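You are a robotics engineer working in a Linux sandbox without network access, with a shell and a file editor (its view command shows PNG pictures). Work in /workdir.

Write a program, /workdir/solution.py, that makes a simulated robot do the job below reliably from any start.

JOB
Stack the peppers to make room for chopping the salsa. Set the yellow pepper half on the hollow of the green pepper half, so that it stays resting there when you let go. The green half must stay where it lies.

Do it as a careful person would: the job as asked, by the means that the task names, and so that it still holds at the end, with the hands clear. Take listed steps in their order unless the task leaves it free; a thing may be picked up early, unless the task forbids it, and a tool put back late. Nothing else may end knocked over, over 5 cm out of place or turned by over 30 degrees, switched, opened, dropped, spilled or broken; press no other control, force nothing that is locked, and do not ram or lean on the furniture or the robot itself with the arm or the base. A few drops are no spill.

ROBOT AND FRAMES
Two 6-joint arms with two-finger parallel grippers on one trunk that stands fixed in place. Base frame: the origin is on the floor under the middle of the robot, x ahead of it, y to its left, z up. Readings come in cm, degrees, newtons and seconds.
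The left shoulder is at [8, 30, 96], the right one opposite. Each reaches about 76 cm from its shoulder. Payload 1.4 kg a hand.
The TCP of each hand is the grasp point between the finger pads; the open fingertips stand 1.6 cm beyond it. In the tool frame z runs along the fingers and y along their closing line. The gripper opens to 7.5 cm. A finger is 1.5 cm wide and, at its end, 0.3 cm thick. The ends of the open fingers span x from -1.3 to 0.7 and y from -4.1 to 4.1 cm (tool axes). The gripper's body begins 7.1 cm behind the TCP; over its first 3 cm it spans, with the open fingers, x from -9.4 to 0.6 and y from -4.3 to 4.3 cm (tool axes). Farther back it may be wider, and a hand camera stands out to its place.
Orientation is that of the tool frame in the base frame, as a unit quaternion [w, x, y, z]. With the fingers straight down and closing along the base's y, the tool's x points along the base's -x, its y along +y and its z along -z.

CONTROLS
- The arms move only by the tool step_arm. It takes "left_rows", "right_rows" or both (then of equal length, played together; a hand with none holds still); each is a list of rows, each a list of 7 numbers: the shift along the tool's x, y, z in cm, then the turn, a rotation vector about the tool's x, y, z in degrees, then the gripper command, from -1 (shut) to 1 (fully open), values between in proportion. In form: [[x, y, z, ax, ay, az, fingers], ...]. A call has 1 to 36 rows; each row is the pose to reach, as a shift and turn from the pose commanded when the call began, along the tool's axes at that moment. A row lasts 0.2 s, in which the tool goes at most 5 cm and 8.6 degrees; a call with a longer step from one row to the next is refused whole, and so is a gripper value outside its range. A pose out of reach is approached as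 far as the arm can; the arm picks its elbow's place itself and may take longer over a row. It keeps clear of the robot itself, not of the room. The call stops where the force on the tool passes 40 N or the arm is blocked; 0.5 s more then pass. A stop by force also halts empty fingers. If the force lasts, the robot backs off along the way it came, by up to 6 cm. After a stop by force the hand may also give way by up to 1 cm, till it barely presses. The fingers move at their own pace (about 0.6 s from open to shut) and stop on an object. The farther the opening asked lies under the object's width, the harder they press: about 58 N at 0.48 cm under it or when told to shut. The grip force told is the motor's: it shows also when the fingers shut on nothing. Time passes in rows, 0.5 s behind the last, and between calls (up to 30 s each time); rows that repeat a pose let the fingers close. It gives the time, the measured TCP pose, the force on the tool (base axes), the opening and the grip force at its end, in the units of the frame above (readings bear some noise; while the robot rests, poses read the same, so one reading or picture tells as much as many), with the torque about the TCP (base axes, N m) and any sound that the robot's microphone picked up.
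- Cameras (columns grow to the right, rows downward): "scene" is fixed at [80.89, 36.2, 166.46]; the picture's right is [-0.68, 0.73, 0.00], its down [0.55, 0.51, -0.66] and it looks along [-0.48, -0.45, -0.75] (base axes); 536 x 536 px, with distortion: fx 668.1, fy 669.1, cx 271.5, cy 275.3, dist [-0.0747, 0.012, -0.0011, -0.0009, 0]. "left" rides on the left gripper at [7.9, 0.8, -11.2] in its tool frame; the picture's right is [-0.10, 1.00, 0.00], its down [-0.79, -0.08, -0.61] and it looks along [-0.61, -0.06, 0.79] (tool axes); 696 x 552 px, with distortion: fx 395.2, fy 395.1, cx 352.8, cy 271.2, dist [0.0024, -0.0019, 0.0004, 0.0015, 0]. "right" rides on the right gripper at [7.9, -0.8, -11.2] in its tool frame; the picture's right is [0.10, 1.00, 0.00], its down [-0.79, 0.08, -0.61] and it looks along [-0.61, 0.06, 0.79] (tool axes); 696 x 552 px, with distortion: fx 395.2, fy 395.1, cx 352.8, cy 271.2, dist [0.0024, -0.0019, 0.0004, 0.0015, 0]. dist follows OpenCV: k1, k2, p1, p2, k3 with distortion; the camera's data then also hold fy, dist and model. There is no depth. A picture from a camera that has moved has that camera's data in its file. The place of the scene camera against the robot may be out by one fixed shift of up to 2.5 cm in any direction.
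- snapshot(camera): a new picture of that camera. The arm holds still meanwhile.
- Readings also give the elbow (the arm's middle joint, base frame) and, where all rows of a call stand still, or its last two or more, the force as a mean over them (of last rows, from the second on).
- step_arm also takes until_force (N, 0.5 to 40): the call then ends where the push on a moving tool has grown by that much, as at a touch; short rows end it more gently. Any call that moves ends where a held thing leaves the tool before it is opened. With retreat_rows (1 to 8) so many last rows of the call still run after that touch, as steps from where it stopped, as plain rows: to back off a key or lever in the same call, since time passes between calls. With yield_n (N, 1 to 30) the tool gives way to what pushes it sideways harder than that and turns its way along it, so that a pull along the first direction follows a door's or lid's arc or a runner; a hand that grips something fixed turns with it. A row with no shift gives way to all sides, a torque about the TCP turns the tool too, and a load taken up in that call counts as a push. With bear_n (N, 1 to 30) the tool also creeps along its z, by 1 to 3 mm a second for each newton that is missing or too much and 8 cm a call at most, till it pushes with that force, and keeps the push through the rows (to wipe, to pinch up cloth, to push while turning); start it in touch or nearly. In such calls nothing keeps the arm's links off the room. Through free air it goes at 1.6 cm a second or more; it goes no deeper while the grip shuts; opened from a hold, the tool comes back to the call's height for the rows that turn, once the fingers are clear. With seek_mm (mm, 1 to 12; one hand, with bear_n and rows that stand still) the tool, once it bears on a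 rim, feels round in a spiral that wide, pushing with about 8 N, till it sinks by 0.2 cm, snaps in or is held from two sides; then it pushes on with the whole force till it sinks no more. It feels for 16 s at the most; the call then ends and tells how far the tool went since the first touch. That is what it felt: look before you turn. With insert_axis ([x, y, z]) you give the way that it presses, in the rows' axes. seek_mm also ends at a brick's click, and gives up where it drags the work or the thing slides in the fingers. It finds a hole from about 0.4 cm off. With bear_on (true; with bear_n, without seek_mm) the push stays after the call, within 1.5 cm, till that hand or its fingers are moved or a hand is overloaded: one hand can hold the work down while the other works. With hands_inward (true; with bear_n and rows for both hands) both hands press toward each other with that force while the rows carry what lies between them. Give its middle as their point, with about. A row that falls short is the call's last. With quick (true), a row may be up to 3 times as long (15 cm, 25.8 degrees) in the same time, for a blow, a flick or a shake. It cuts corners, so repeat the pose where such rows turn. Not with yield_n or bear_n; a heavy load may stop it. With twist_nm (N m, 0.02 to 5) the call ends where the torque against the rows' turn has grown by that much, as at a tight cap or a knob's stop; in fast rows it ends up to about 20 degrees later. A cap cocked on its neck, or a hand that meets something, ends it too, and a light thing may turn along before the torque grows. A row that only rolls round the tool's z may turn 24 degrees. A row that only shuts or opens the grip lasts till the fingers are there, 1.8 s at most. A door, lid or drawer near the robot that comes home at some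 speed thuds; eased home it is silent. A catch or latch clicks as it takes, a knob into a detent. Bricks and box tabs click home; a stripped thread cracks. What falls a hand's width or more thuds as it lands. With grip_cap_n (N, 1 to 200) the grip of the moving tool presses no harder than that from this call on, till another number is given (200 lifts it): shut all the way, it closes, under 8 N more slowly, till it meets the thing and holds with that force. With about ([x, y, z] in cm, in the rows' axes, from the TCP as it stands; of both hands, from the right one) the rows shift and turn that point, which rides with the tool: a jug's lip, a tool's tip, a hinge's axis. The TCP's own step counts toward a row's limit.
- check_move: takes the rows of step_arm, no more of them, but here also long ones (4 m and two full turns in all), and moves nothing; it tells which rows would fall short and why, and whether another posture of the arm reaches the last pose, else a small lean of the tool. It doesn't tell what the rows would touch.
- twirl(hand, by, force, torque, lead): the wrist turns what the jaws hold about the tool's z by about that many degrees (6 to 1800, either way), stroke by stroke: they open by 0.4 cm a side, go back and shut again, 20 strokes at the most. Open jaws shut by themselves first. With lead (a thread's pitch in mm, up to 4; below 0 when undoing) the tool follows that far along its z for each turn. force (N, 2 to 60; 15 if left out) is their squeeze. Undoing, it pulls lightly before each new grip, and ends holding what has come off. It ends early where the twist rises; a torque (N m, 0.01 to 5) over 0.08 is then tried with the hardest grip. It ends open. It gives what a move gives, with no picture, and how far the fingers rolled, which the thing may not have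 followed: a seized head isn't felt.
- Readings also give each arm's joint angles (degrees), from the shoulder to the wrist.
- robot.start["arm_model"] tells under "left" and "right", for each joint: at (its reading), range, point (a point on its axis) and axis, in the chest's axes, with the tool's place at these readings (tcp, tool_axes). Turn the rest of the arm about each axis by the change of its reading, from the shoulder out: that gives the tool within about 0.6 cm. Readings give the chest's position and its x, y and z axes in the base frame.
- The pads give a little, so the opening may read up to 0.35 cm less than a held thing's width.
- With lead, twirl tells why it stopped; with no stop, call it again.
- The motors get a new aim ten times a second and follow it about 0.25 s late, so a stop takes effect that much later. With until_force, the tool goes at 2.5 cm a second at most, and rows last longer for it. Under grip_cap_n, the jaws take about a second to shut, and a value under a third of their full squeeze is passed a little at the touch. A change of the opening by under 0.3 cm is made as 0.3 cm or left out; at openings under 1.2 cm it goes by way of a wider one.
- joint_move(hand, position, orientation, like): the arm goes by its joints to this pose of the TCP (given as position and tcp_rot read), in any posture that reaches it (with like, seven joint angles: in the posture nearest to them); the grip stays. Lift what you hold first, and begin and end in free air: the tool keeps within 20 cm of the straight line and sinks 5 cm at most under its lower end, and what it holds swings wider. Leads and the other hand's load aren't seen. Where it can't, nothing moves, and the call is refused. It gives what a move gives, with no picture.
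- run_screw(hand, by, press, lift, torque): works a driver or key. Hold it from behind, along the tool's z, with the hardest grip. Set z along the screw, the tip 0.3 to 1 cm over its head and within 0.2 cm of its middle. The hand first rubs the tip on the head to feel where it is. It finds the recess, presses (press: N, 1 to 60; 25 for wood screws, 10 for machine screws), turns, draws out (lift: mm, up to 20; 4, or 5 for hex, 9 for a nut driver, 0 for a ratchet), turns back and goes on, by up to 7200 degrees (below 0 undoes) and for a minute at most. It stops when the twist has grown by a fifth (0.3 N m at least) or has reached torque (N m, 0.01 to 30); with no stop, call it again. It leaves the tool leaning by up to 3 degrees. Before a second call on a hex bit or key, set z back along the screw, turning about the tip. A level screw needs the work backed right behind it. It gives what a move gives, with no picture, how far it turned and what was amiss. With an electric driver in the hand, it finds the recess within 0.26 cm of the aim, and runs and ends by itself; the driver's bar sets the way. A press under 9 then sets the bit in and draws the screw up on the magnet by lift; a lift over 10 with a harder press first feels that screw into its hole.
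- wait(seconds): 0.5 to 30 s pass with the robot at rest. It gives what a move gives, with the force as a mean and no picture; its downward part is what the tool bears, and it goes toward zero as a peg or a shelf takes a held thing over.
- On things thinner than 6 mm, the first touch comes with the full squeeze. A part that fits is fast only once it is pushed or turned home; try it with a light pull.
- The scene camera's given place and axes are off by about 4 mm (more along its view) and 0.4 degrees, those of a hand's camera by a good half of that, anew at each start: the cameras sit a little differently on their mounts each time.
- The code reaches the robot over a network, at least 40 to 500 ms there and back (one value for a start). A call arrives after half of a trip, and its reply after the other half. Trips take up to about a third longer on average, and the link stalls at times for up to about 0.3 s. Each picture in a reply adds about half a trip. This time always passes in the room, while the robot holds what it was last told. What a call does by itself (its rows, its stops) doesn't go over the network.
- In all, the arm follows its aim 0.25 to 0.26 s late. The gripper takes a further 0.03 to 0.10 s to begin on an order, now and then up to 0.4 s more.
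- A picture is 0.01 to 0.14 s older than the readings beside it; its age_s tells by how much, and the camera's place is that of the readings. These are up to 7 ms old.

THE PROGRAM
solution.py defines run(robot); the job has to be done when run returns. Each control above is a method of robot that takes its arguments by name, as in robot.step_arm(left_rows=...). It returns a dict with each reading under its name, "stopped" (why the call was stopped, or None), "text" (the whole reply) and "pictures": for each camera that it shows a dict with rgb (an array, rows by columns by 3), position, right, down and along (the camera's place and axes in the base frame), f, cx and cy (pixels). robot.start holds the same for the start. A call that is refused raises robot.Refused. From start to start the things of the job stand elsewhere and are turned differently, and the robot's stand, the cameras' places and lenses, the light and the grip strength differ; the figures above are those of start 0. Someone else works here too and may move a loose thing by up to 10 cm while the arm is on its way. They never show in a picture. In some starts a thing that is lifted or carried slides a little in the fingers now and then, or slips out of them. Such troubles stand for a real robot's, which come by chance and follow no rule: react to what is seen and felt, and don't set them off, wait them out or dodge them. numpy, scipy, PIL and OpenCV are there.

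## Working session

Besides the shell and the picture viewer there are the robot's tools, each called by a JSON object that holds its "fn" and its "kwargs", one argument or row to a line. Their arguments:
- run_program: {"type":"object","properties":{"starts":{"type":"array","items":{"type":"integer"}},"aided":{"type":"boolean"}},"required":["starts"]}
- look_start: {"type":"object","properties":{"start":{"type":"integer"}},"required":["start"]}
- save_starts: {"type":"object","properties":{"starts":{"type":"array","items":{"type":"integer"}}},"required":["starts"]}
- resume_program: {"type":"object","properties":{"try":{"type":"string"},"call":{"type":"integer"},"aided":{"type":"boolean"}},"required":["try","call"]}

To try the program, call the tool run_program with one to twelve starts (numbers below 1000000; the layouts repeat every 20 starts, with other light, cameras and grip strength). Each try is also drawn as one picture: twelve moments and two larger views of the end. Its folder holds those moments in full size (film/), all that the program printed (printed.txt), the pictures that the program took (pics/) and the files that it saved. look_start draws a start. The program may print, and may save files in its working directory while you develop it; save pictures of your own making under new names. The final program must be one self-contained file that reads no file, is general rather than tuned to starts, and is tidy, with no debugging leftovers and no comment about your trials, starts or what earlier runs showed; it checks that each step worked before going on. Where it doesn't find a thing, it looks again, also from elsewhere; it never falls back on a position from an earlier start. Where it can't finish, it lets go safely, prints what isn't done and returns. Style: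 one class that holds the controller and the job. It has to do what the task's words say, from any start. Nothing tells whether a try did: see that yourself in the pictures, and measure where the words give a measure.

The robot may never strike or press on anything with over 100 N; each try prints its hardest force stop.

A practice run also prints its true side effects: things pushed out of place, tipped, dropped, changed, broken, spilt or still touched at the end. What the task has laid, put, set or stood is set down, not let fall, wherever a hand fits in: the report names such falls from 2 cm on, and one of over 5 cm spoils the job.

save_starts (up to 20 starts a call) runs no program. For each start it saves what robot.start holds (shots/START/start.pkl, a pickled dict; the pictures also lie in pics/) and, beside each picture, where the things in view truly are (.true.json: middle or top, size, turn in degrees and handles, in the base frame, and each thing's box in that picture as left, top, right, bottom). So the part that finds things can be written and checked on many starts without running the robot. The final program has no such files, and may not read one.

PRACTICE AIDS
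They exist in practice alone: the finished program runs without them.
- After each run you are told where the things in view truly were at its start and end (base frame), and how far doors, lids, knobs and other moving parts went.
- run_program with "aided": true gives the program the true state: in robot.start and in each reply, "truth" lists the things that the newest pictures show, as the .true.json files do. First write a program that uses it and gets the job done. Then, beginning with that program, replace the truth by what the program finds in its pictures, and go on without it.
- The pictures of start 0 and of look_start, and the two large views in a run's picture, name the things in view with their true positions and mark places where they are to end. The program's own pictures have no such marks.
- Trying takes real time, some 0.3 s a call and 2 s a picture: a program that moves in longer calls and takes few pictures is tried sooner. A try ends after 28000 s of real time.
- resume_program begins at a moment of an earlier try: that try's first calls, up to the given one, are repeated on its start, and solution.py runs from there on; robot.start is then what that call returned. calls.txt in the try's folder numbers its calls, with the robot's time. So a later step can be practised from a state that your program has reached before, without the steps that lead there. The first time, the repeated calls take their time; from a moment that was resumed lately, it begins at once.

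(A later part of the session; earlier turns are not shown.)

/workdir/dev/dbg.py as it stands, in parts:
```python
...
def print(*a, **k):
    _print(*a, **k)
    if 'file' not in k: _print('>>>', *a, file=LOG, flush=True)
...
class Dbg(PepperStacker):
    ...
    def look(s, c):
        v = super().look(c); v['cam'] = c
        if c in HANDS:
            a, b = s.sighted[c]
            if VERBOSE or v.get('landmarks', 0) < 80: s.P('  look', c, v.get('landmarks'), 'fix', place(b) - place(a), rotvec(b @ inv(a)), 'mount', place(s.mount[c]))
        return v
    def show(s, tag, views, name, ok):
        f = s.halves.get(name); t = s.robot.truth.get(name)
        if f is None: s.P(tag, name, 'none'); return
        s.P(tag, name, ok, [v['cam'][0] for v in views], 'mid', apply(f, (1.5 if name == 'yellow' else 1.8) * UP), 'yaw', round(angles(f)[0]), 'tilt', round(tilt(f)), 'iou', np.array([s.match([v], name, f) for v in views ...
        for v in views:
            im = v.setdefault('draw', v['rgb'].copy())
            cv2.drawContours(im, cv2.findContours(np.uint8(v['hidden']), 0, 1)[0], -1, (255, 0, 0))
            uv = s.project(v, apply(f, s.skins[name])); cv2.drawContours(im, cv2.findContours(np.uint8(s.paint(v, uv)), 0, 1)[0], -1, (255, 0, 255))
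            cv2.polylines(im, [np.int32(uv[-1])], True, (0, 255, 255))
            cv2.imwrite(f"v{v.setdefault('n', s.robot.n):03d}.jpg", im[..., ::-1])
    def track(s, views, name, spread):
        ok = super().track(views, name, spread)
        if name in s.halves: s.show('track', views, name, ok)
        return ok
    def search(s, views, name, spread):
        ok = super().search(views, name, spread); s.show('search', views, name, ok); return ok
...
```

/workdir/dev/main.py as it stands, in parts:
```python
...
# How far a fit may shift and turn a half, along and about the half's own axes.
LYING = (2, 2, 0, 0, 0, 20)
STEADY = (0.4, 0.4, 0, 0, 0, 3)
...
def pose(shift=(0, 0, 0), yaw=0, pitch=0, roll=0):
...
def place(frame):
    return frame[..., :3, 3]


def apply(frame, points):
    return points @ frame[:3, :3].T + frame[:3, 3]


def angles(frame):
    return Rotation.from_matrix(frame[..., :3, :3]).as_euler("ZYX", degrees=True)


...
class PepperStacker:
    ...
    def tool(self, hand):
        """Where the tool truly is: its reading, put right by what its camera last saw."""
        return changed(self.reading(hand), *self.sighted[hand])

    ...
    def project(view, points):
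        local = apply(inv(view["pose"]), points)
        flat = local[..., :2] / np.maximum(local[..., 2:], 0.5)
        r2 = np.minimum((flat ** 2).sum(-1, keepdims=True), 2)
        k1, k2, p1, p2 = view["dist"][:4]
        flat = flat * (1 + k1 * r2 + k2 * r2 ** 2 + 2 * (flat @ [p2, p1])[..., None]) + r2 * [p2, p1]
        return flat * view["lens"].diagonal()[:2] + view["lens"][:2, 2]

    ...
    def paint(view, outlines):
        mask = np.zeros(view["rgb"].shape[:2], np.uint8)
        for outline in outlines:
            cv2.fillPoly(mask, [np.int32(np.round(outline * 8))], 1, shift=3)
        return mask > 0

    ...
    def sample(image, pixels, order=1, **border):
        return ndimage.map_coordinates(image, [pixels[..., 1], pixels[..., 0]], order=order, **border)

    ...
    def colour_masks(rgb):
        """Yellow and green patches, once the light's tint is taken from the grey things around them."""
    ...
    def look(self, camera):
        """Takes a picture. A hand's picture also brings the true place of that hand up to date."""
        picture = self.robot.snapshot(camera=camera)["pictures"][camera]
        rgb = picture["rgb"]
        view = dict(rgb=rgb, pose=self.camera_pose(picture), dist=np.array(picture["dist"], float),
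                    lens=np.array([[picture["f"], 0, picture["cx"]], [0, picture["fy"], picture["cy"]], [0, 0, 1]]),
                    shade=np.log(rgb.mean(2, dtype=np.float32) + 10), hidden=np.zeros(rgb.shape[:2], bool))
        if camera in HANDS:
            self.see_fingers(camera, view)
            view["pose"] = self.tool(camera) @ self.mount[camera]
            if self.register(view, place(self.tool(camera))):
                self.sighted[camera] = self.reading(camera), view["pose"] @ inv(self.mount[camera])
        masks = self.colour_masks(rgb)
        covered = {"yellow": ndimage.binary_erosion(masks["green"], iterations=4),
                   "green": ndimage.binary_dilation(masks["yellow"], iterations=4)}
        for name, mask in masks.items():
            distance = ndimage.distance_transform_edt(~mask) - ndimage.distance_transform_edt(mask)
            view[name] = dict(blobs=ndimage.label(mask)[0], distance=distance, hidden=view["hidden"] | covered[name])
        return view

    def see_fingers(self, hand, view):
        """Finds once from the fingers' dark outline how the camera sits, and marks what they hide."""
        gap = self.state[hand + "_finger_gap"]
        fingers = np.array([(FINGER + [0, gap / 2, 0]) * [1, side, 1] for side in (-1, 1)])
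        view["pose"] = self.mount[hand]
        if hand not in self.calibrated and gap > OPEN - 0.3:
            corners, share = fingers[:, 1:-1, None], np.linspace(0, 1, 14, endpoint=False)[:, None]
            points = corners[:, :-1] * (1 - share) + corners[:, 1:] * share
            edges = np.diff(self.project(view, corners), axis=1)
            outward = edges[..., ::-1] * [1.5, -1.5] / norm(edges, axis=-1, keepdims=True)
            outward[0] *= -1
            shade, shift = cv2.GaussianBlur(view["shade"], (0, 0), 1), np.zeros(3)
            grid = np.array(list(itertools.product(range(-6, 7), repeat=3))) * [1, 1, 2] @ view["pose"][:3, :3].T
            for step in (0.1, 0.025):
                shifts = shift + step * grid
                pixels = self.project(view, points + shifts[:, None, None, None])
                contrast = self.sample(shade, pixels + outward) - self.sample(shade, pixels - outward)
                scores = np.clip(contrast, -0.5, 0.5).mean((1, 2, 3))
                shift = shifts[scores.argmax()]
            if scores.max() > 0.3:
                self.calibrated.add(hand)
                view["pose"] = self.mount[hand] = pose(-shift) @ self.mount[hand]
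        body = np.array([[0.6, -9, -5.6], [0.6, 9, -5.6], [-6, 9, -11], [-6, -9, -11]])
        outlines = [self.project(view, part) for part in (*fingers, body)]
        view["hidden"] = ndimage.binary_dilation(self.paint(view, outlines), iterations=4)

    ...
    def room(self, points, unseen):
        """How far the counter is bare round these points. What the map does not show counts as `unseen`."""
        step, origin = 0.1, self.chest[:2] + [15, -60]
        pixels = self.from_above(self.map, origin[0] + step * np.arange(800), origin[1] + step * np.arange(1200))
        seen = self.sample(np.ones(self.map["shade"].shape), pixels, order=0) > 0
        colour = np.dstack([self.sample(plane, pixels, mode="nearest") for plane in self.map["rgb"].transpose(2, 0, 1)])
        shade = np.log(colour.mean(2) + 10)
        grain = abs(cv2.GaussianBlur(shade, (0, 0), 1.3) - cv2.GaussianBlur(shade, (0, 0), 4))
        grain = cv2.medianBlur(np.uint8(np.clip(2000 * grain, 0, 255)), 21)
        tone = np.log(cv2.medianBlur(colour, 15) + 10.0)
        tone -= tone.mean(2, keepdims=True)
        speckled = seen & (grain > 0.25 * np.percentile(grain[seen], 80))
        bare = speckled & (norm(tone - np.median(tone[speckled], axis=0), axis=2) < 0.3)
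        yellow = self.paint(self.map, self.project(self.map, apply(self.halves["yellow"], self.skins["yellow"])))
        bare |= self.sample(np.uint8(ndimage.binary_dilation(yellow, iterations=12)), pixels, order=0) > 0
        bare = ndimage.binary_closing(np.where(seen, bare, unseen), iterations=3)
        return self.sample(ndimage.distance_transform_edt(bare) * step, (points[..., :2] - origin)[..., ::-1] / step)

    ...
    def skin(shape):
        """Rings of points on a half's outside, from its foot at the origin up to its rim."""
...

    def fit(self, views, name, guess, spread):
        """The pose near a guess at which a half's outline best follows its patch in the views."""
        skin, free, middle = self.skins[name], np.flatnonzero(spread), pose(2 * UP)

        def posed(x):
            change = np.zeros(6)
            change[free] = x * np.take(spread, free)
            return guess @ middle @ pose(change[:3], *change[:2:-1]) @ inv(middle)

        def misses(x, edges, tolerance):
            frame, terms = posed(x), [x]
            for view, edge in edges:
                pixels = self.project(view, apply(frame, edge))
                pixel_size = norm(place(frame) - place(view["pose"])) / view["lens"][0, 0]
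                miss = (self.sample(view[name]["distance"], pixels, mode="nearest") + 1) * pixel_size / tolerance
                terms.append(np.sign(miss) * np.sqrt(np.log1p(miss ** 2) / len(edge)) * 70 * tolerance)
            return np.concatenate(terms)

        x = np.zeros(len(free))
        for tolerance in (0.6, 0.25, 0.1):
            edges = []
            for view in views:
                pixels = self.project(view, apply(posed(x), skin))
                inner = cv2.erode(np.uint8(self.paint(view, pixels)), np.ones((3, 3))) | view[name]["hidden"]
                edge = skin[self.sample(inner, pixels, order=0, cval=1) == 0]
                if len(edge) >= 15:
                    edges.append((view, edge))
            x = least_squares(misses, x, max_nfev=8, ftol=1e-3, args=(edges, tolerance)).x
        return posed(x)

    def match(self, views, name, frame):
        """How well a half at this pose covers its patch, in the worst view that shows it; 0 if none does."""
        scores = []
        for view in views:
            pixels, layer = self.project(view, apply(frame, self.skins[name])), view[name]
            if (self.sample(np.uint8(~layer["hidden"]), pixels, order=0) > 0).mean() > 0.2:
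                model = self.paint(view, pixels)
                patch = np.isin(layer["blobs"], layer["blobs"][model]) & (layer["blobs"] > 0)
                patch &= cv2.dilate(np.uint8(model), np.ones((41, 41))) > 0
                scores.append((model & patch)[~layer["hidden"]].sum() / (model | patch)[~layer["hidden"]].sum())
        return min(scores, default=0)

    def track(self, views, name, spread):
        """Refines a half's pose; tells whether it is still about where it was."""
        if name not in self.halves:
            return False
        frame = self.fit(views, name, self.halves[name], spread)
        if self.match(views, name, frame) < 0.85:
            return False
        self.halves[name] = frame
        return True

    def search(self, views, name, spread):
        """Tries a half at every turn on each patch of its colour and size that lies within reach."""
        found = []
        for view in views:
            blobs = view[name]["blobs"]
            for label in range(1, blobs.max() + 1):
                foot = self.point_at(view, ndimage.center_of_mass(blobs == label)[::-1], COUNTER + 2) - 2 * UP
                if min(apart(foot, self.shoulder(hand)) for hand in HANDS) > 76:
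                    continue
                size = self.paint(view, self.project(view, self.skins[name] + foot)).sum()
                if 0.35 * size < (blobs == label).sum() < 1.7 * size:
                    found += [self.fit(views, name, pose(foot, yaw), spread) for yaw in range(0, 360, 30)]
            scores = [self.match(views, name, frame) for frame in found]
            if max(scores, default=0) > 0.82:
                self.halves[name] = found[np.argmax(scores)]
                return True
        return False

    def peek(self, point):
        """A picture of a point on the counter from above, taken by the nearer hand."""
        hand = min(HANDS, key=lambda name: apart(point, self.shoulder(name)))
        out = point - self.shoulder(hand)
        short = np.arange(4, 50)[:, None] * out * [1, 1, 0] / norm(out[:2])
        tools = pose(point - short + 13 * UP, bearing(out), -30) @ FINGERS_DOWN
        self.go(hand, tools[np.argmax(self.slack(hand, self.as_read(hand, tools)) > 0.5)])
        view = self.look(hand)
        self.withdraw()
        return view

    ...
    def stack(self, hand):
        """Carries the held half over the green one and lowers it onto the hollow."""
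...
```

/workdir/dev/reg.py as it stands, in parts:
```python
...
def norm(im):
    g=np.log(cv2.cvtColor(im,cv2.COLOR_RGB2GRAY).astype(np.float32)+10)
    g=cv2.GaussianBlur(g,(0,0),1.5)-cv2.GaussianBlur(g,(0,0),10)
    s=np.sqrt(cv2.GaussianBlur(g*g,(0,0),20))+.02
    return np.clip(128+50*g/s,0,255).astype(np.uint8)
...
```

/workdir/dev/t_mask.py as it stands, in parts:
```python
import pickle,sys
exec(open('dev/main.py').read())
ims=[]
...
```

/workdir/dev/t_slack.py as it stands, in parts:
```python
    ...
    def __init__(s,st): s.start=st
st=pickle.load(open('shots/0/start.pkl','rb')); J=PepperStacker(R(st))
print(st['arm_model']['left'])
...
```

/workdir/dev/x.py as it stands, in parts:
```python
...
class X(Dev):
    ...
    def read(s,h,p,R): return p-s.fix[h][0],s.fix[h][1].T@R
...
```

View /workdir/dev/s.png

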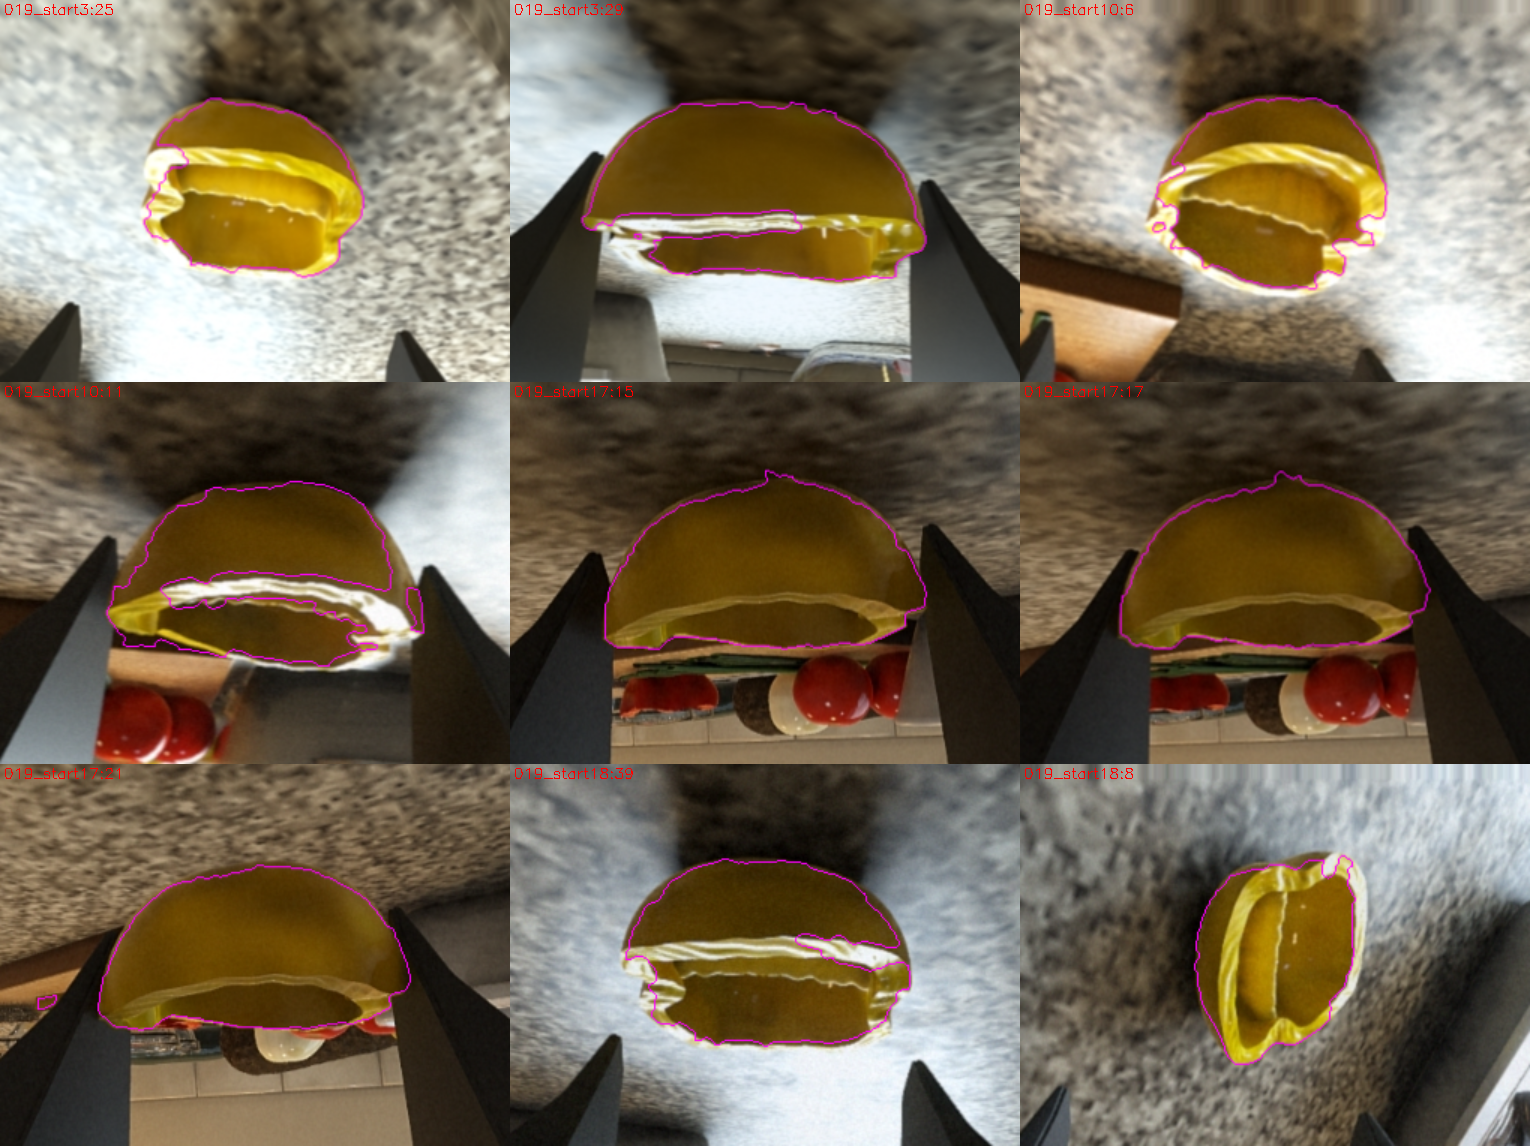

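```bash
cd /workdir && cat > dev/mkset.py <<'EOF'
"""replays logs -> registered views with truth"""
import pickle,sys,os
exec(open('dev/main.py').read())
class R:
    def __init__(s,st): s.start=st
    def snapshot(s,camera): return s.rep
os.makedirs('dev/set',exist_ok=True)
for d in sys.argv[1:]:
    st,log=pickle.load(open(d+'/log.pkl','rb')); r=R(st); J=PepperStacker(r); out=[]
    for n,(name,k,rep) in enumerate(log,1):
        if name!='snapshot': J.state.update(rep); continue
        r.rep=rep; c=k['camera']; v=J.look(c)
        if c=='scene' and J.map is None: J.map=v
        t={t['name'].split()[0]:t for t in rep.get('truth',[]) if 'pepper half' in t['name']}
        out.append(dict(n=n,cam=c,truth=t,gap=J.state.get(c+'_finger_gap'),tool=J.tool(c) if c!='scene' else None,**{k:v[k] for k in('rgb','pose','lens','dist','hidden')}))
    pickle.dump(out,open('dev/set/'+os.path.basename(d)+'.pkl','wb'))
EOF
nproc; ls -d runs/018_* runs/019_* | xargs -P 4 -n 1 python3 dev/mkset.py; ls dev/set | wc -l
python3 - <<'EOF'
s=open('/workdir/dev/main.py').read()
old=s[s.index("        masks = self.colour_masks(rgb)\n"):s.index("    def see_fingers")]
new='''        return self.segment(view)

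    def segment(self, view):
        """Adds each half's patches to a view, and where something else may hide that half."""
        masks = self.colour_masks(view["rgb"])
        glare = ndimage.binary_closing(view["rgb"].min(2) > 170, iterations=2)
        covered = {"yellow": ndimage.binary_erosion(masks["green"], iterations=4),
                   "green": ndimage.binary_dilation(masks["yellow"], iterations=4)}
        for name, mask in masks.items():
            distance = ndimage.distance_transform_edt(~mask) - ndimage.distance_transform_edt(mask)
            view[name] = dict(blobs=ndimage.label(mask)[0], distance=distance, glare=glare & (distance > 2),
                              hidden=view["hidden"] | covered[name])
        return view

'''
s=s.replace(old,new)
s=s.replace('''    def fit(self, views, name, guess, spread):''','''    def silhouette(self, view, name, frame):
        rings = self.project(view, apply(frame, self.skins[name]))
        sections = np.concatenate([rings[:, :36], rings[::-1, 36:]]).swapaxes(0, 1)
        return self.paint(view, [*rings, *sections])

    def fit(self, views, name, guess, spread):''')
s=s.replace('''                inner = cv2.erode(np.uint8(self.paint(view, pixels)), np.ones((3, 3))) | view[name]["hidden"]
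                edge = skin[self.sample(inner, pixels, order=0, cval=1) == 0]
''','''                inner = cv2.erode(np.uint8(self.silhouette(view, name, posed(x))), np.ones((3, 3)))
                edge = skin[self.sample(inner | view[name]["hidden"], pixels, order=0, cval=1) == 0]
''')
old=s[s.index("    def match(self"):s.index("    def track(self")]
new='''    def match(self, views, name, frame):
        """How well a half at this pose agrees with its patch, in the worst view that shows it; 0 if none does."""
        scores, agreed = [], 0
        for view in views:
            pixels, layer = self.project(view, apply(frame, self.skins[name])), view[name]
            if (self.sample(np.uint8(~layer["hidden"]), pixels, order=0) > 0).mean() > 0.2:
                model = self.silhouette(view, name, frame)
                patch = np.isin(layer["blobs"], layer["blobs"][model]) & (layer["blobs"] > 0)
                patch &= cv2.dilate(np.uint8(model), np.ones((41, 41))) > 0
                wrong = ((model ^ patch) & ~layer["hidden"]) * np.where(layer["glare"], GW, 1)
                scores.append(1 - wrong.sum() / (model | patch).sum())
                agreed = max(agreed, (model & patch).sum() / model.sum())
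        return min(scores) if agreed > 0.12 else 0

'''
s=s.replace(old,new)
s=s.replace("size = self.paint(view, self.project(view, self.skins[name] + foot)).sum()","size = self.silhouette(view, name, pose(foot)).sum()")
s=s.replace('''self.paint(self.map, self.project(self.map, apply(self.halves["yellow"], self.skins["yellow"])))''','''self.silhouette(self.map, "yellow", self.halves["yellow"])''')
s=s.replace("LYING = (","GW = 0.3\nLYING = (")
open('/workdir/dev/main.py','w').write(s)
s=open('/workdir/dev/dbg.py').read()
s=s.replace("np.uint8(s.paint(v, uv))","np.uint8(s.silhouette(v, name, f))")
open('/workdir/dev/dbg.py','w').write(s)
EOF
cat > dev/t_search.py <<'EOF'
import pickle,sys,glob,time
from multiprocessing import Pool
src=open('dev/main.py').read()
for a in sys.argv[1:]:
    if '=>' in a: o,n=a.split('=>'); assert o in src,o; src=src.replace(o,n)
exec(src); cv2.setNumThreads(1)
np.set_printoptions(precision=2,suppress=True)
class R:
    start=pickle.load(open('shots/0/start.pkl','rb'))
def one(f):
    J=PepperStacker(R()); res=[]
    for v in pickle.load(open(f,'rb')):
        t=v['truth'].get('yellow')
        if not t or t['centre'][2]>91.7 or (v['gap'] and 5<v['gap']<7.2): continue
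        if v['cam']!='scene' and (v['tool'][2,3]<97 or norm(place(v['tool'])-t['centre'])>16): continue
        J.segment(v); c=[]
        fit=J.fit
        def spy(*a): r=fit(*a); c.append(r); return r
        J.fit=spy; ok=J.search([v],'yellow',LYING); del J.fit
        sc=np.array([J.match([v],'yellow',x) for x in c]); dy=np.array([(angles(x)[0]-t['yaw']+90)%180-90 for x in c])
        F=J.halves.get('yellow',np.eye(4))
        res.append((f[8:-4],v['n'],v['cam'],ok,(angles(F)[0]-t['yaw']+180)%360-180,sc.max(initial=0),sc[abs(dy)<15].max(initial=0)-sc[abs(dy)>25].max(initial=0)))
    return res
with Pool(4) as p: res=sum(p.map(one,sorted(glob.glob('dev/set/*.pkl'))),[])
for sc in (True,False):
    r=[x for x in res if (x[2]=='scene')==sc]; e=np.array([(x[4]+90)%180-90 for x in r])
    print('scene' if sc else 'hand',len(r),'rms',np.sqrt((e**2).mean()).round(1),'min score',min(x[5] for x in r).round(2),'margins',np.sort([x[6] for x in r])[:8].round(3).tolist())
    for x,ee in zip(r,e):
        if abs(x[4])>(12 if sc else 4) or not x[3]: print('   ',*x[:4],round(x[4]),round(x[5],2),round(x[6],3))
EOF
time python3 dev/t_search.py; python3 dev/t_search.py 'GW = 0.3=>GW = 0.0'; python3 dev/t_search.py 'inner | view[name]["hidden"]=>inner | view[name]["hidden"] | view[name]["glare"]'
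```

```text
2
15
scene 20 rms 7.7 min score 0.92 margins [0.006, 0.007, 0.022, 0.023, 0.024, 0.026, 0.03, 0.032]
    019_start10 3 scene True 14 0.92 0.006
    019_start12 5 scene True -173 0.92 0.023
    019_start18 5 scene True 169 0.92 0.037
    019_start18 34 scene True 162 0.93 0.034
    019_start3 5 scene True 164 0.94 0.007
    019_start3 22 scene True 169 0.93 0.048
hand 29 rms 3.8 min score 0.91 margins [0.001, 0.006, 0.007, 0.01, 0.014, 0.018, 0.02, 0.028]
    019_start0 24 left True -5 0.94 0.007
    019_start10 6 right True 12 0.92 0.001
    019_start12 20 left True 7 0.96 0.032
    019_start16 7 left True 6 0.96 0.044
    019_start17 7 left True 9 0.97 0.041
    019_start18 37 right True -6 0.93 0.014
scene 20 rms 7.7 min score 0.92 margins [0.006, 0.007, 0.022, 0.023, 0.024, 0.026, 0.03, 0.032]
    019_start10 3 scene True 14 0.92 0.006
    019_start12 5 scene True -173 0.92 0.023
    019_start18 5 scene True 169 0.92 0.037
    019_start18 34 scene True 162 0.93 0.034
    019_start3 5 scene True 164 0.94 0.007
    019_start3 22 scene True 169 0.93 0.048
hand 29 rms 8.0 min score 0.93 margins [-0.004, 0.004, 0.007, 0.015, 0.016, 0.017, 0.017, 0.027]
    019_start0 24 left True -5 0.95 0.004
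    019_start10 6 right True 39 0.94 -0.004
    019_start12 20 left True 7 0.96 0.032
    019_start16 7 left True 6 0.96 0.044
    019_start17 7 left True 9 0.97 0.041
    019_start18 8 right True 175 0.93 0.015
    019_start18 37 right True -6 0.94 0.017
scene 20 rms 7.7 min score 0.92 margins [0.006, 0.007, 0.022, 0.023, 0.024, 0.026, 0.03, 0.032]
    019_start10 3 scene True 14 0.92 0.006
    019_start12 5 scene True -173 0.92 0.023
    019_start18 5 scene True 169 0.92 0.037
    019_start18 34 scene True 162 0.93 0.034
    019_start3 5 scene True 164 0.94 0.007
    019_start3 22 scene True 169 0.93 0.047
hand 29 rms 3.9 min score 0.91 margins [0.004, 0.005, 0.005, 0.013, 0.013, 0.024, 0.025, 0.025]
    019_start0 24 left True -6 0.94 0.005
    019_start10 6 right True 12 0.92 0.005
    019_start12 20 left True 7 0.96 0.032
    019_start16 7 left True 6 0.96 0.044
    019_start17 7 left True 9 0.97 0.041
    019_start18 8 right True 175 0.91 0.004
    019_start18 37 right True -4 0.93 0.013
real	0m12.519s
user	0m22.963s
sys	0m0.654s
```

```bash
cd /workdir && python3 - <<'EOF'
s=open('/workdir/dev/main.py').read()
print(s[s.index("    def match(self"):s.index("    def peek(self")])
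EOF
cat > dev/t_rib.py <<'EOF'
import pickle,sys,glob,time
exec(open('dev/main.py').read())
class R:
    start=pickle.load(open('shots/0/start.pkl','rb'))
J=PepperStacker(R()); ims=[]
for f in sorted(glob.glob('dev/set/*.pkl')):
    for v in pickle.load(open(f,'rb')):
        t=v['truth'].get('yellow')
        if not t or t['centre'][2]>91.7 or (v['gap'] and 5<v['gap']<7.2): continue
        if v['cam']!='scene' and (v['tool'][2,3]<97 or norm(place(v['tool'])-t['centre'])>16): continue
        J.segment(v); J.search([v],'yellow',LYING); F=J.halves['yellow']
        F=J.fit([v],'yellow',pose(place(F),t['yaw']),(2,2,0,0,0,0))
        g=np.arange(-4.5,4.5,.05); P=np.stack(np.broadcast_arrays(g[None,:],-g[:,None],1.9),-1)
        px=J.project(v,apply(F,P)).astype(np.float32); im=cv2.remap(v['rgb'],px[...,0],px[...,1],1)
        cv2.putText(im,f"{f[17:-4]}:{v['n']}{v['cam'][0]}",(2,12),0,.45,(255,0,0),1); im[90,::6]=[0,0,255]; ims.append(im)
while len(ims)%10: ims.append(ims[0]*0)
cv2.imwrite('dev/s.png',np.vstack([np.hstack(ims[i:i+10]) for i in range(0,len(ims),10)])[...,::-1])
EOF
python3 dev/t_rib.py
```

```text
    def match(self, views, name, frame):
        """How well a half at this pose agrees with its patch, in the worst view that shows it; 0 if none does."""
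        scores, agreed = [], 0
        for view in views:
            pixels, layer = self.project(view, apply(frame, self.skins[name])), view[name]
            if (self.sample(np.uint8(~layer["hidden"]), pixels, order=0) > 0).mean() > 0.2:
                model = self.silhouette(view, name, frame)
                patch = np.isin(layer["blobs"], layer["blobs"][model]) & (layer["blobs"] > 0)
                patch &= cv2.dilate(np.uint8(model), np.ones((41, 41))) > 0
                wrong = ((model ^ patch) & ~layer["hidden"]) * np.where(layer["glare"], GW, 1)
                scores.append(1 - wrong.sum() / (model | patch).sum())
                agreed = max(agreed, (model & patch).sum() / model.sum())
        return min(scores) if agreed > 0.12 else 0

    def track(self, views, name, spread):
        """Refines a half's pose; tells whether it is still about where it was."""
        if name not in self.halves:
            return False
        frame = self.fit(views, name, self.halves[name], spread)
        if self.match(views, name, frame) < 0.85:
            return False
        self.halves[name] = frame
        return True

    def search(self, views, name, spread):
        """Tries a half at every turn on each patch of its colour and size that lies within reach."""
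        found = []
        for view in views:
            blobs = view[name]["blobs"]
            for label in range(1, blobs.max() + 1):
                foot = self.point_at(view, ndimage.center_of_mass(blobs == label)[::-1], COUNTER + 2) - 2 * UP
                if min(apart(foot, self.shoulder(hand)) for hand in HANDS) > 76:
                    continue
                size = self.silhouette(view, name, pose(foot)).sum()
                if 0.35 * size < (blobs == label).sum() < 1.7 * size:
                    found += [self.fit(views, name, pose(foot, yaw), spread) for yaw in range(0, 360, 30)]
            scores = [self.match(views, name, frame) for frame in found]
            if max(scores, default=0) > 0.82:
                self.halves[name] = found[np.argmax(scores)]
                return True
        return False
```

View /workdir/dev/s.png

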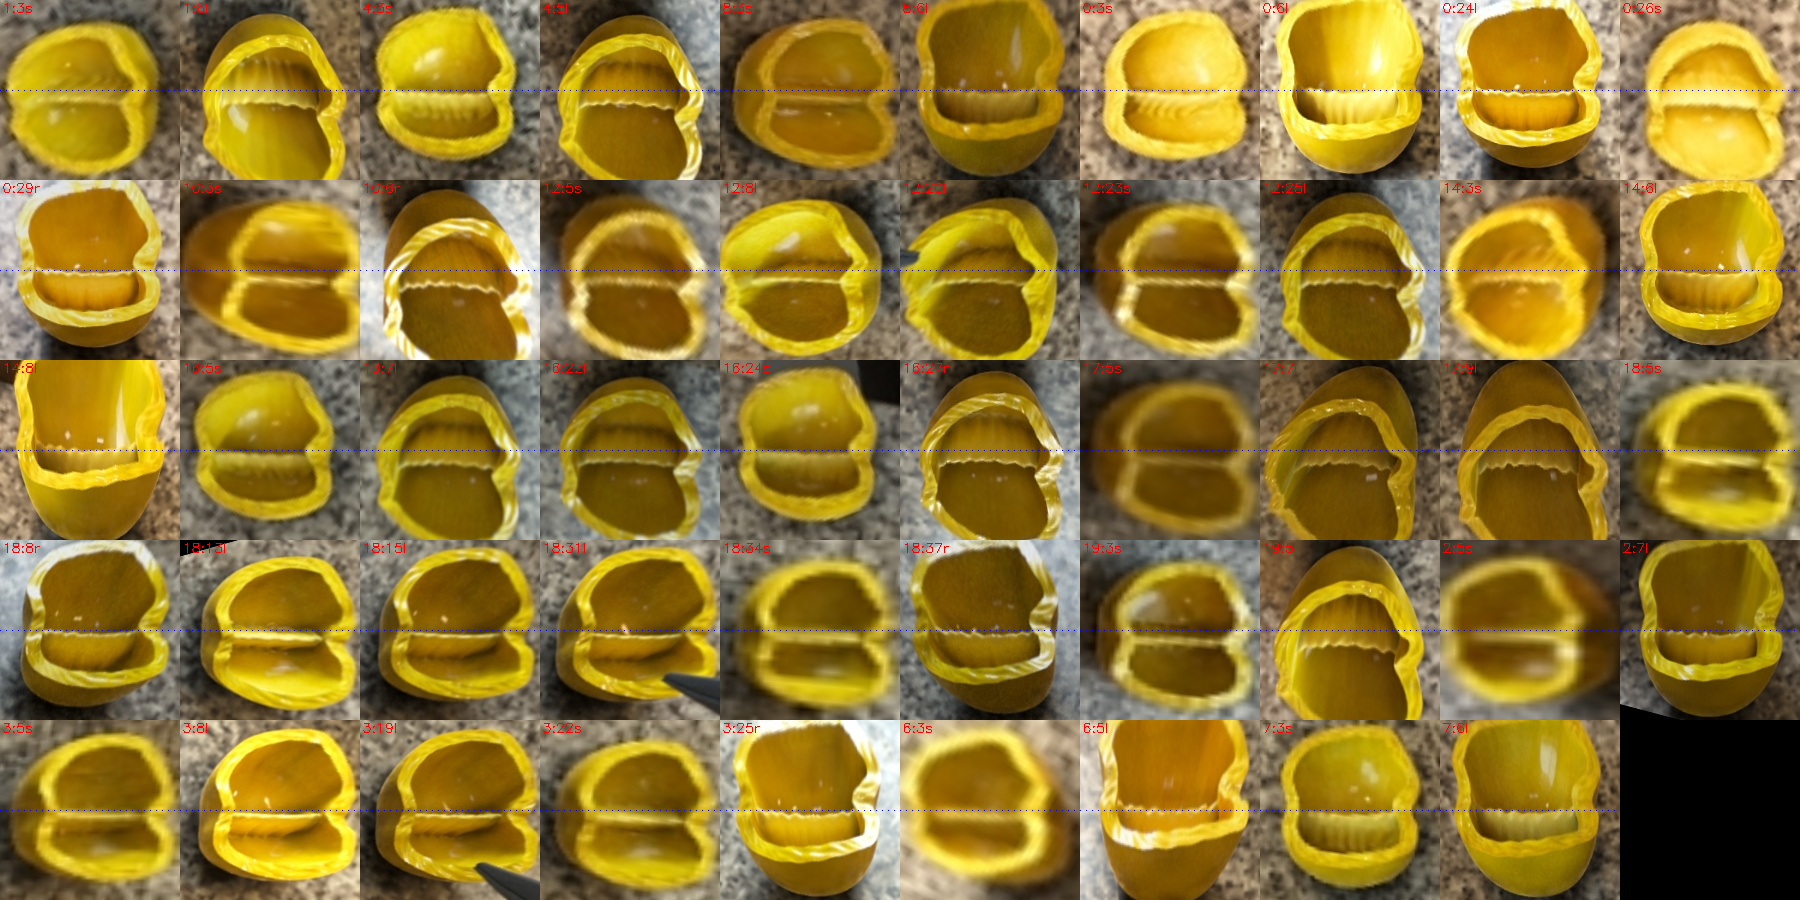

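```bash
cd /workdir && cat > dev/t_rib2.py <<'EOF'
import pickle,sys,glob,time
exec(open('dev/main.py').read())
np.set_printoptions(precision=2,suppress=True,linewidth=200)
class R:
    start=pickle.load(open('shots/0/start.pkl','rb'))
J=PepperStacker(R()); data=[]
import os
if os.path.exists('dev/rib.pkl') and not sys.argv[1:]: data=pickle.load(open('dev/rib.pkl','rb'))
else:
  for f in sorted(glob.glob('dev/set/*.pkl')):
    for v in pickle.load(open(f,'rb')):
        t=v['truth'].get('yellow')
        if not t or t['centre'][2]>91.7 or (v['gap'] and 5<v['gap']<7.2): continue
        if v['cam']!='scene' and (v['tool'][2,3]<94.5 or norm(place(v['tool'])-t['centre'])>16): continue
        J.segment(v); J.search([v],'yellow',LYING); F=J.halves['yellow']
        F=J.fit([v],'yellow',pose(place(F),0),(2,2,0,0,0,0))
        data.append((f[17:-4],v['n'],{k:v[k] for k in('rgb','pose','lens','dist','cam')},F,t['yaw']))
  pickle.dump(data,open('dev/rib.pkl','wb'))
def rib(v,F,z,L,d,W):
    shade=np.log(v['rgb'].mean(2,dtype=np.float32)+10)
    yaws=np.arange(0,180,2); g=np.stack(np.broadcast_arrays(np.linspace(-L,L,31)[:,None],np.arange(-W-d,W+d+1)*.1,z),-1)
    pts=np.array([apply(pose(place(F),y),g) for y in yaws]); p=J.sample(shade,J.project(v,pts)).mean(1)
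    r=np.minimum(p[:,d:-d]-p[:,:-2*d],p[:,d:-d]-p[:,2*d:]).max(1); return yaws,r
for z,L,d,W in [(1.9,1.5,4,9),(2.1,1.5,4,9),(1.9,1.8,4,9),(1.9,1.8,3,9),(1.9,1.8,5,9),(1.9,2.1,4,9),(2.1,2.1,4,9),(1.9,1.8,4,12),(1.9,1.8,2,9)]:
    out=[]
    for name,n,v,F,ty in data:
        y,r=rib(v,F,z,L,d,W); e=(y-ty+90)%180-90
        out.append((v['cam']=='scene',e[r.argmax()],r[abs(e)<10].max()/max(.01,r[abs(e)>30].max()),r.max()))
    o=np.array(out,float); print(z,L,d,W)
    for sc in (1,0):
        q=o[o[:,0]==sc]; g=abs(q[:,1])<20; print('   ',sc,len(q),'bad',(~g).sum(),'mean',q[g,1].mean().round(1),'sd',q[g,1].std().round(1),'max',abs(q[g,1]).max(),'ratio',np.sort(q[:,2])[:5],'str',np.sort(q[:,3])[[0,3,-1]])
EOF
python3 dev/t_rib2.py 1
```

```text
1.9 1.5 4 9
    1 20 bad 0 mean -2.3 sd 2.6 max 6.0 ratio [1.84 3.49 3.77 4.01 4.83] str [0.12 0.21 0.67]
    0 49 bad 2 mean -1.6 sd 4.8 max 19.0 ratio [1.06 1.15 1.75 1.9  1.94] str [0.12 0.18 0.65]
2.1 1.5 4 9
    1 20 bad 0 mean -2.4 sd 2.7 max 8.0 ratio [1.82 3.29 3.94 4.23 4.93] str [0.11 0.21 0.69]
    0 49 bad 2 mean -3.2 sd 4.3 max 18.0 ratio [1.06 1.24 1.33 1.38 1.51] str [0.13 0.17 0.67]
1.9 1.8 4 9
    1 20 bad 0 mean -2.3 sd 3.1 max 8.0 ratio [2.64 3.48 3.96 4.39 4.87] str [0.12 0.24 0.69]
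    0 49 bad 2 mean -3.0 sd 5.2 max 17.0 ratio [1.08 1.09 1.65 1.67 1.72] str [0.15 0.18 0.66]
1.9 1.8 3 9
    1 20 bad 0 mean -2.8 sd 4.7 max 12.0 ratio [2.07 2.45 2.88 2.88 3.32] str [0.08 0.18 0.61]
    0 49 bad 1 mean -1.6 sd 4.9 max 19.0 ratio [0.88 1.03 1.22 1.48 1.77] str [0.11 0.15 0.57]
1.9 1.8 5 9
    1 20 bad 0 mean -2.6 sd 2.2 max 6.0 ratio [2.84 3.99 4.48 5.65 5.93] str [0.17 0.29 0.73]
    0 49 bad 0 mean -1.9 sd 5.7 max 18.0 ratio [1.22 1.49 1.64 1.7  1.8 ] str [0.16 0.2  0.79]
1.9 2.1 4 9
    1 20 bad 0 mean -2.2 sd 3.0 max 8.0 ratio [2.58 2.86 3.59 3.99 4.06] str [0.13 0.23 0.68]
    0 49 bad 1 mean -3.4 sd 4.4 max 14.0 ratio [1.07 1.47 1.51 1.55 1.62] str [0.18 0.18 0.66]
2.1 2.1 4 9
    1 20 bad 0 mean -2.2 sd 3.3 max 10.0 ratio [2.67 3.45 3.75 4.11 4.3 ] str [0.13 0.23 0.72]
    0 49 bad 1 mean -4.1 sd 5.0 max 18.0 ratio [1.12 1.31 1.33 1.38 1.52] str [0.17 0.19 0.7 ]
1.9 1.8 4 12
    1 20 bad 0 mean -2.3 sd 3.1 max 8.0 ratio [2.64 3.1  3.48 3.98 4.39] str [0.12 0.24 0.69]
    0 49 bad 2 mean -3.8 sd 3.9 max 16.0 ratio [1.08 1.09 1.37 1.4  1.65] str [0.15 0.18 0.66]
1.9 1.8 2 9
    1 20 bad 0 mean -2.8 sd 5.5 max 16.0 ratio [1.37 2.06 2.14 2.41 3.25] str [0.04 0.12 0.36]
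    0 49 bad 0 mean -2.2 sd 4.9 max 16.0 ratio [0.8  1.29 1.38 1.61 1.67] str [0.06 0.1  0.45]
```

```bash
cd /workdir && python3 - <<'EOF'
s=open('/workdir/dev/main.py').read()
s=s.replace('''    def track(self, views, name, spread):''','''    def rib(self, view, frame):
        """How clearly a bright line shows where the yellow half at this pose has its rib."""
        across, along = np.meshgrid(np.arange(-13, 4) / 10, np.arange(-18, 19) / 10)
        pixels = self.project(view, apply(frame, np.dstack([along, across, np.full(along.shape, 1.9)])))
        profile = self.sample(view["shade"], pixels).mean(0)
        return (profile[5:-5] - np.maximum(profile[:-10], profile[10:])).max()

    def track(self, views, name, spread):''')
old=s[s.index("            scores = [self.match(views, name, frame) for frame in found]"):s.index("    def peek(self")]
new='''            scores = np.array([self.match(views, name, frame) for frame in found])
            if scores.max(initial=0) > 0.85:
                if name == "yellow":
                    scores += [RW * sum(self.rib(other, frame) for other in views) for frame in found]
                self.halves[name] = found[scores.argmax()]
                return True
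        return False

'''
s=s.replace(old,new).replace("GW = 0.3\n","GW = 0.3\nRW = 0.15\n")
open('/workdir/dev/main.py','w').write(s)
s=open('/workdir/dev/t_search.py').read()
s=s.replace("        t=v['truth'].get('yellow')\n","        t=v['truth'].get('yellow'); v['shade']=np.log(v['rgb'].mean(2,dtype=np.float32)+10)\n        if v['cam']=='scene': S=J.segment(v); ts=t\n")
s=s.replace("J.search([v],'yellow',LYING)","J.search([v,S] if 'joint' in sys.argv and v is not S and ts['centre']==t['centre'] else [v],'yellow',LYING)")
s=s.replace("dy=np.array","sc2=sc+[RW*J.rib(v,x) for x in c]; dy=np.array").replace("sc[abs(dy)<15].max(initial=0)-sc[abs(dy)>25]","sc2[abs(dy)<15].max(initial=0)-sc2[abs(dy)>25]")
open('/workdir/dev/t_search.py','w').write(s)
EOF
python3 dev/t_search.py; python3 dev/t_search.py 'RW = 0.15=>RW = 0.07'; python3 dev/t_search.py joint;  python3 dev/t_search.py joint 'RW = 0.15=>RW = 0.07'
```

```text
scene 20 rms 3.1 min score 0.92 margins [0.053, 0.059, 0.063, 0.067, 0.075, 0.077, 0.078, 0.08]
hand 29 rms 2.3 min score 0.91 margins [0.034, 0.036, 0.04, 0.041, 0.042, 0.046, 0.048, 0.064]
    019_start0 24 left True -5 0.94 0.034
    019_start16 7 left True -5 0.96 0.085
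    019_start18 31 left True -5 0.96 0.086
    019_start18 37 right True -6 0.93 0.042
scene 20 rms 4.1 min score 0.92 margins [0.031, 0.039, 0.041, 0.045, 0.045, 0.048, 0.049, 0.05]
    019_start18 5 scene True 169 0.92 0.066
    019_start18 34 scene True 172 0.93 0.05
hand 29 rms 2.3 min score 0.91 margins [0.02, 0.02, 0.022, 0.025, 0.027, 0.033, 0.035, 0.04]
    019_start0 24 left True -5 0.94 0.02
    019_start16 7 left True -5 0.96 0.062
    019_start18 31 left True -5 0.96 0.057
    019_start18 37 right True -6 0.93 0.027
scene 20 rms 3.1 min score 0.92 margins [0.053, 0.059, 0.063, 0.067, 0.075, 0.077, 0.078, 0.08]
hand 29 rms 2.6 min score 0.91 margins [0.021, 0.034, 0.034, 0.042, 0.044, 0.047, 0.048, 0.058]
    019_start0 24 left True -5 0.94 0.034
    019_start12 25 left True -6 0.96 0.083
    019_start14 6 left True -7 0.97 0.091
    019_start18 31 left True -5 0.96 0.086
scene 20 rms 4.1 min score 0.92 margins [0.031, 0.039, 0.041, 0.045, 0.045, 0.048, 0.049, 0.05]
    019_start18 5 scene True 169 0.92 0.066
    019_start18 34 scene True 172 0.93 0.05
hand 29 rms 2.4 min score 0.91 margins [0.017, 0.02, 0.02, 0.022, 0.028, 0.028, 0.035, 0.036]
    019_start0 24 left True -5 0.94 0.02
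    019_start14 6 left True -7 0.97 0.071
    019_start18 31 left True -5 0.96 0.057
```

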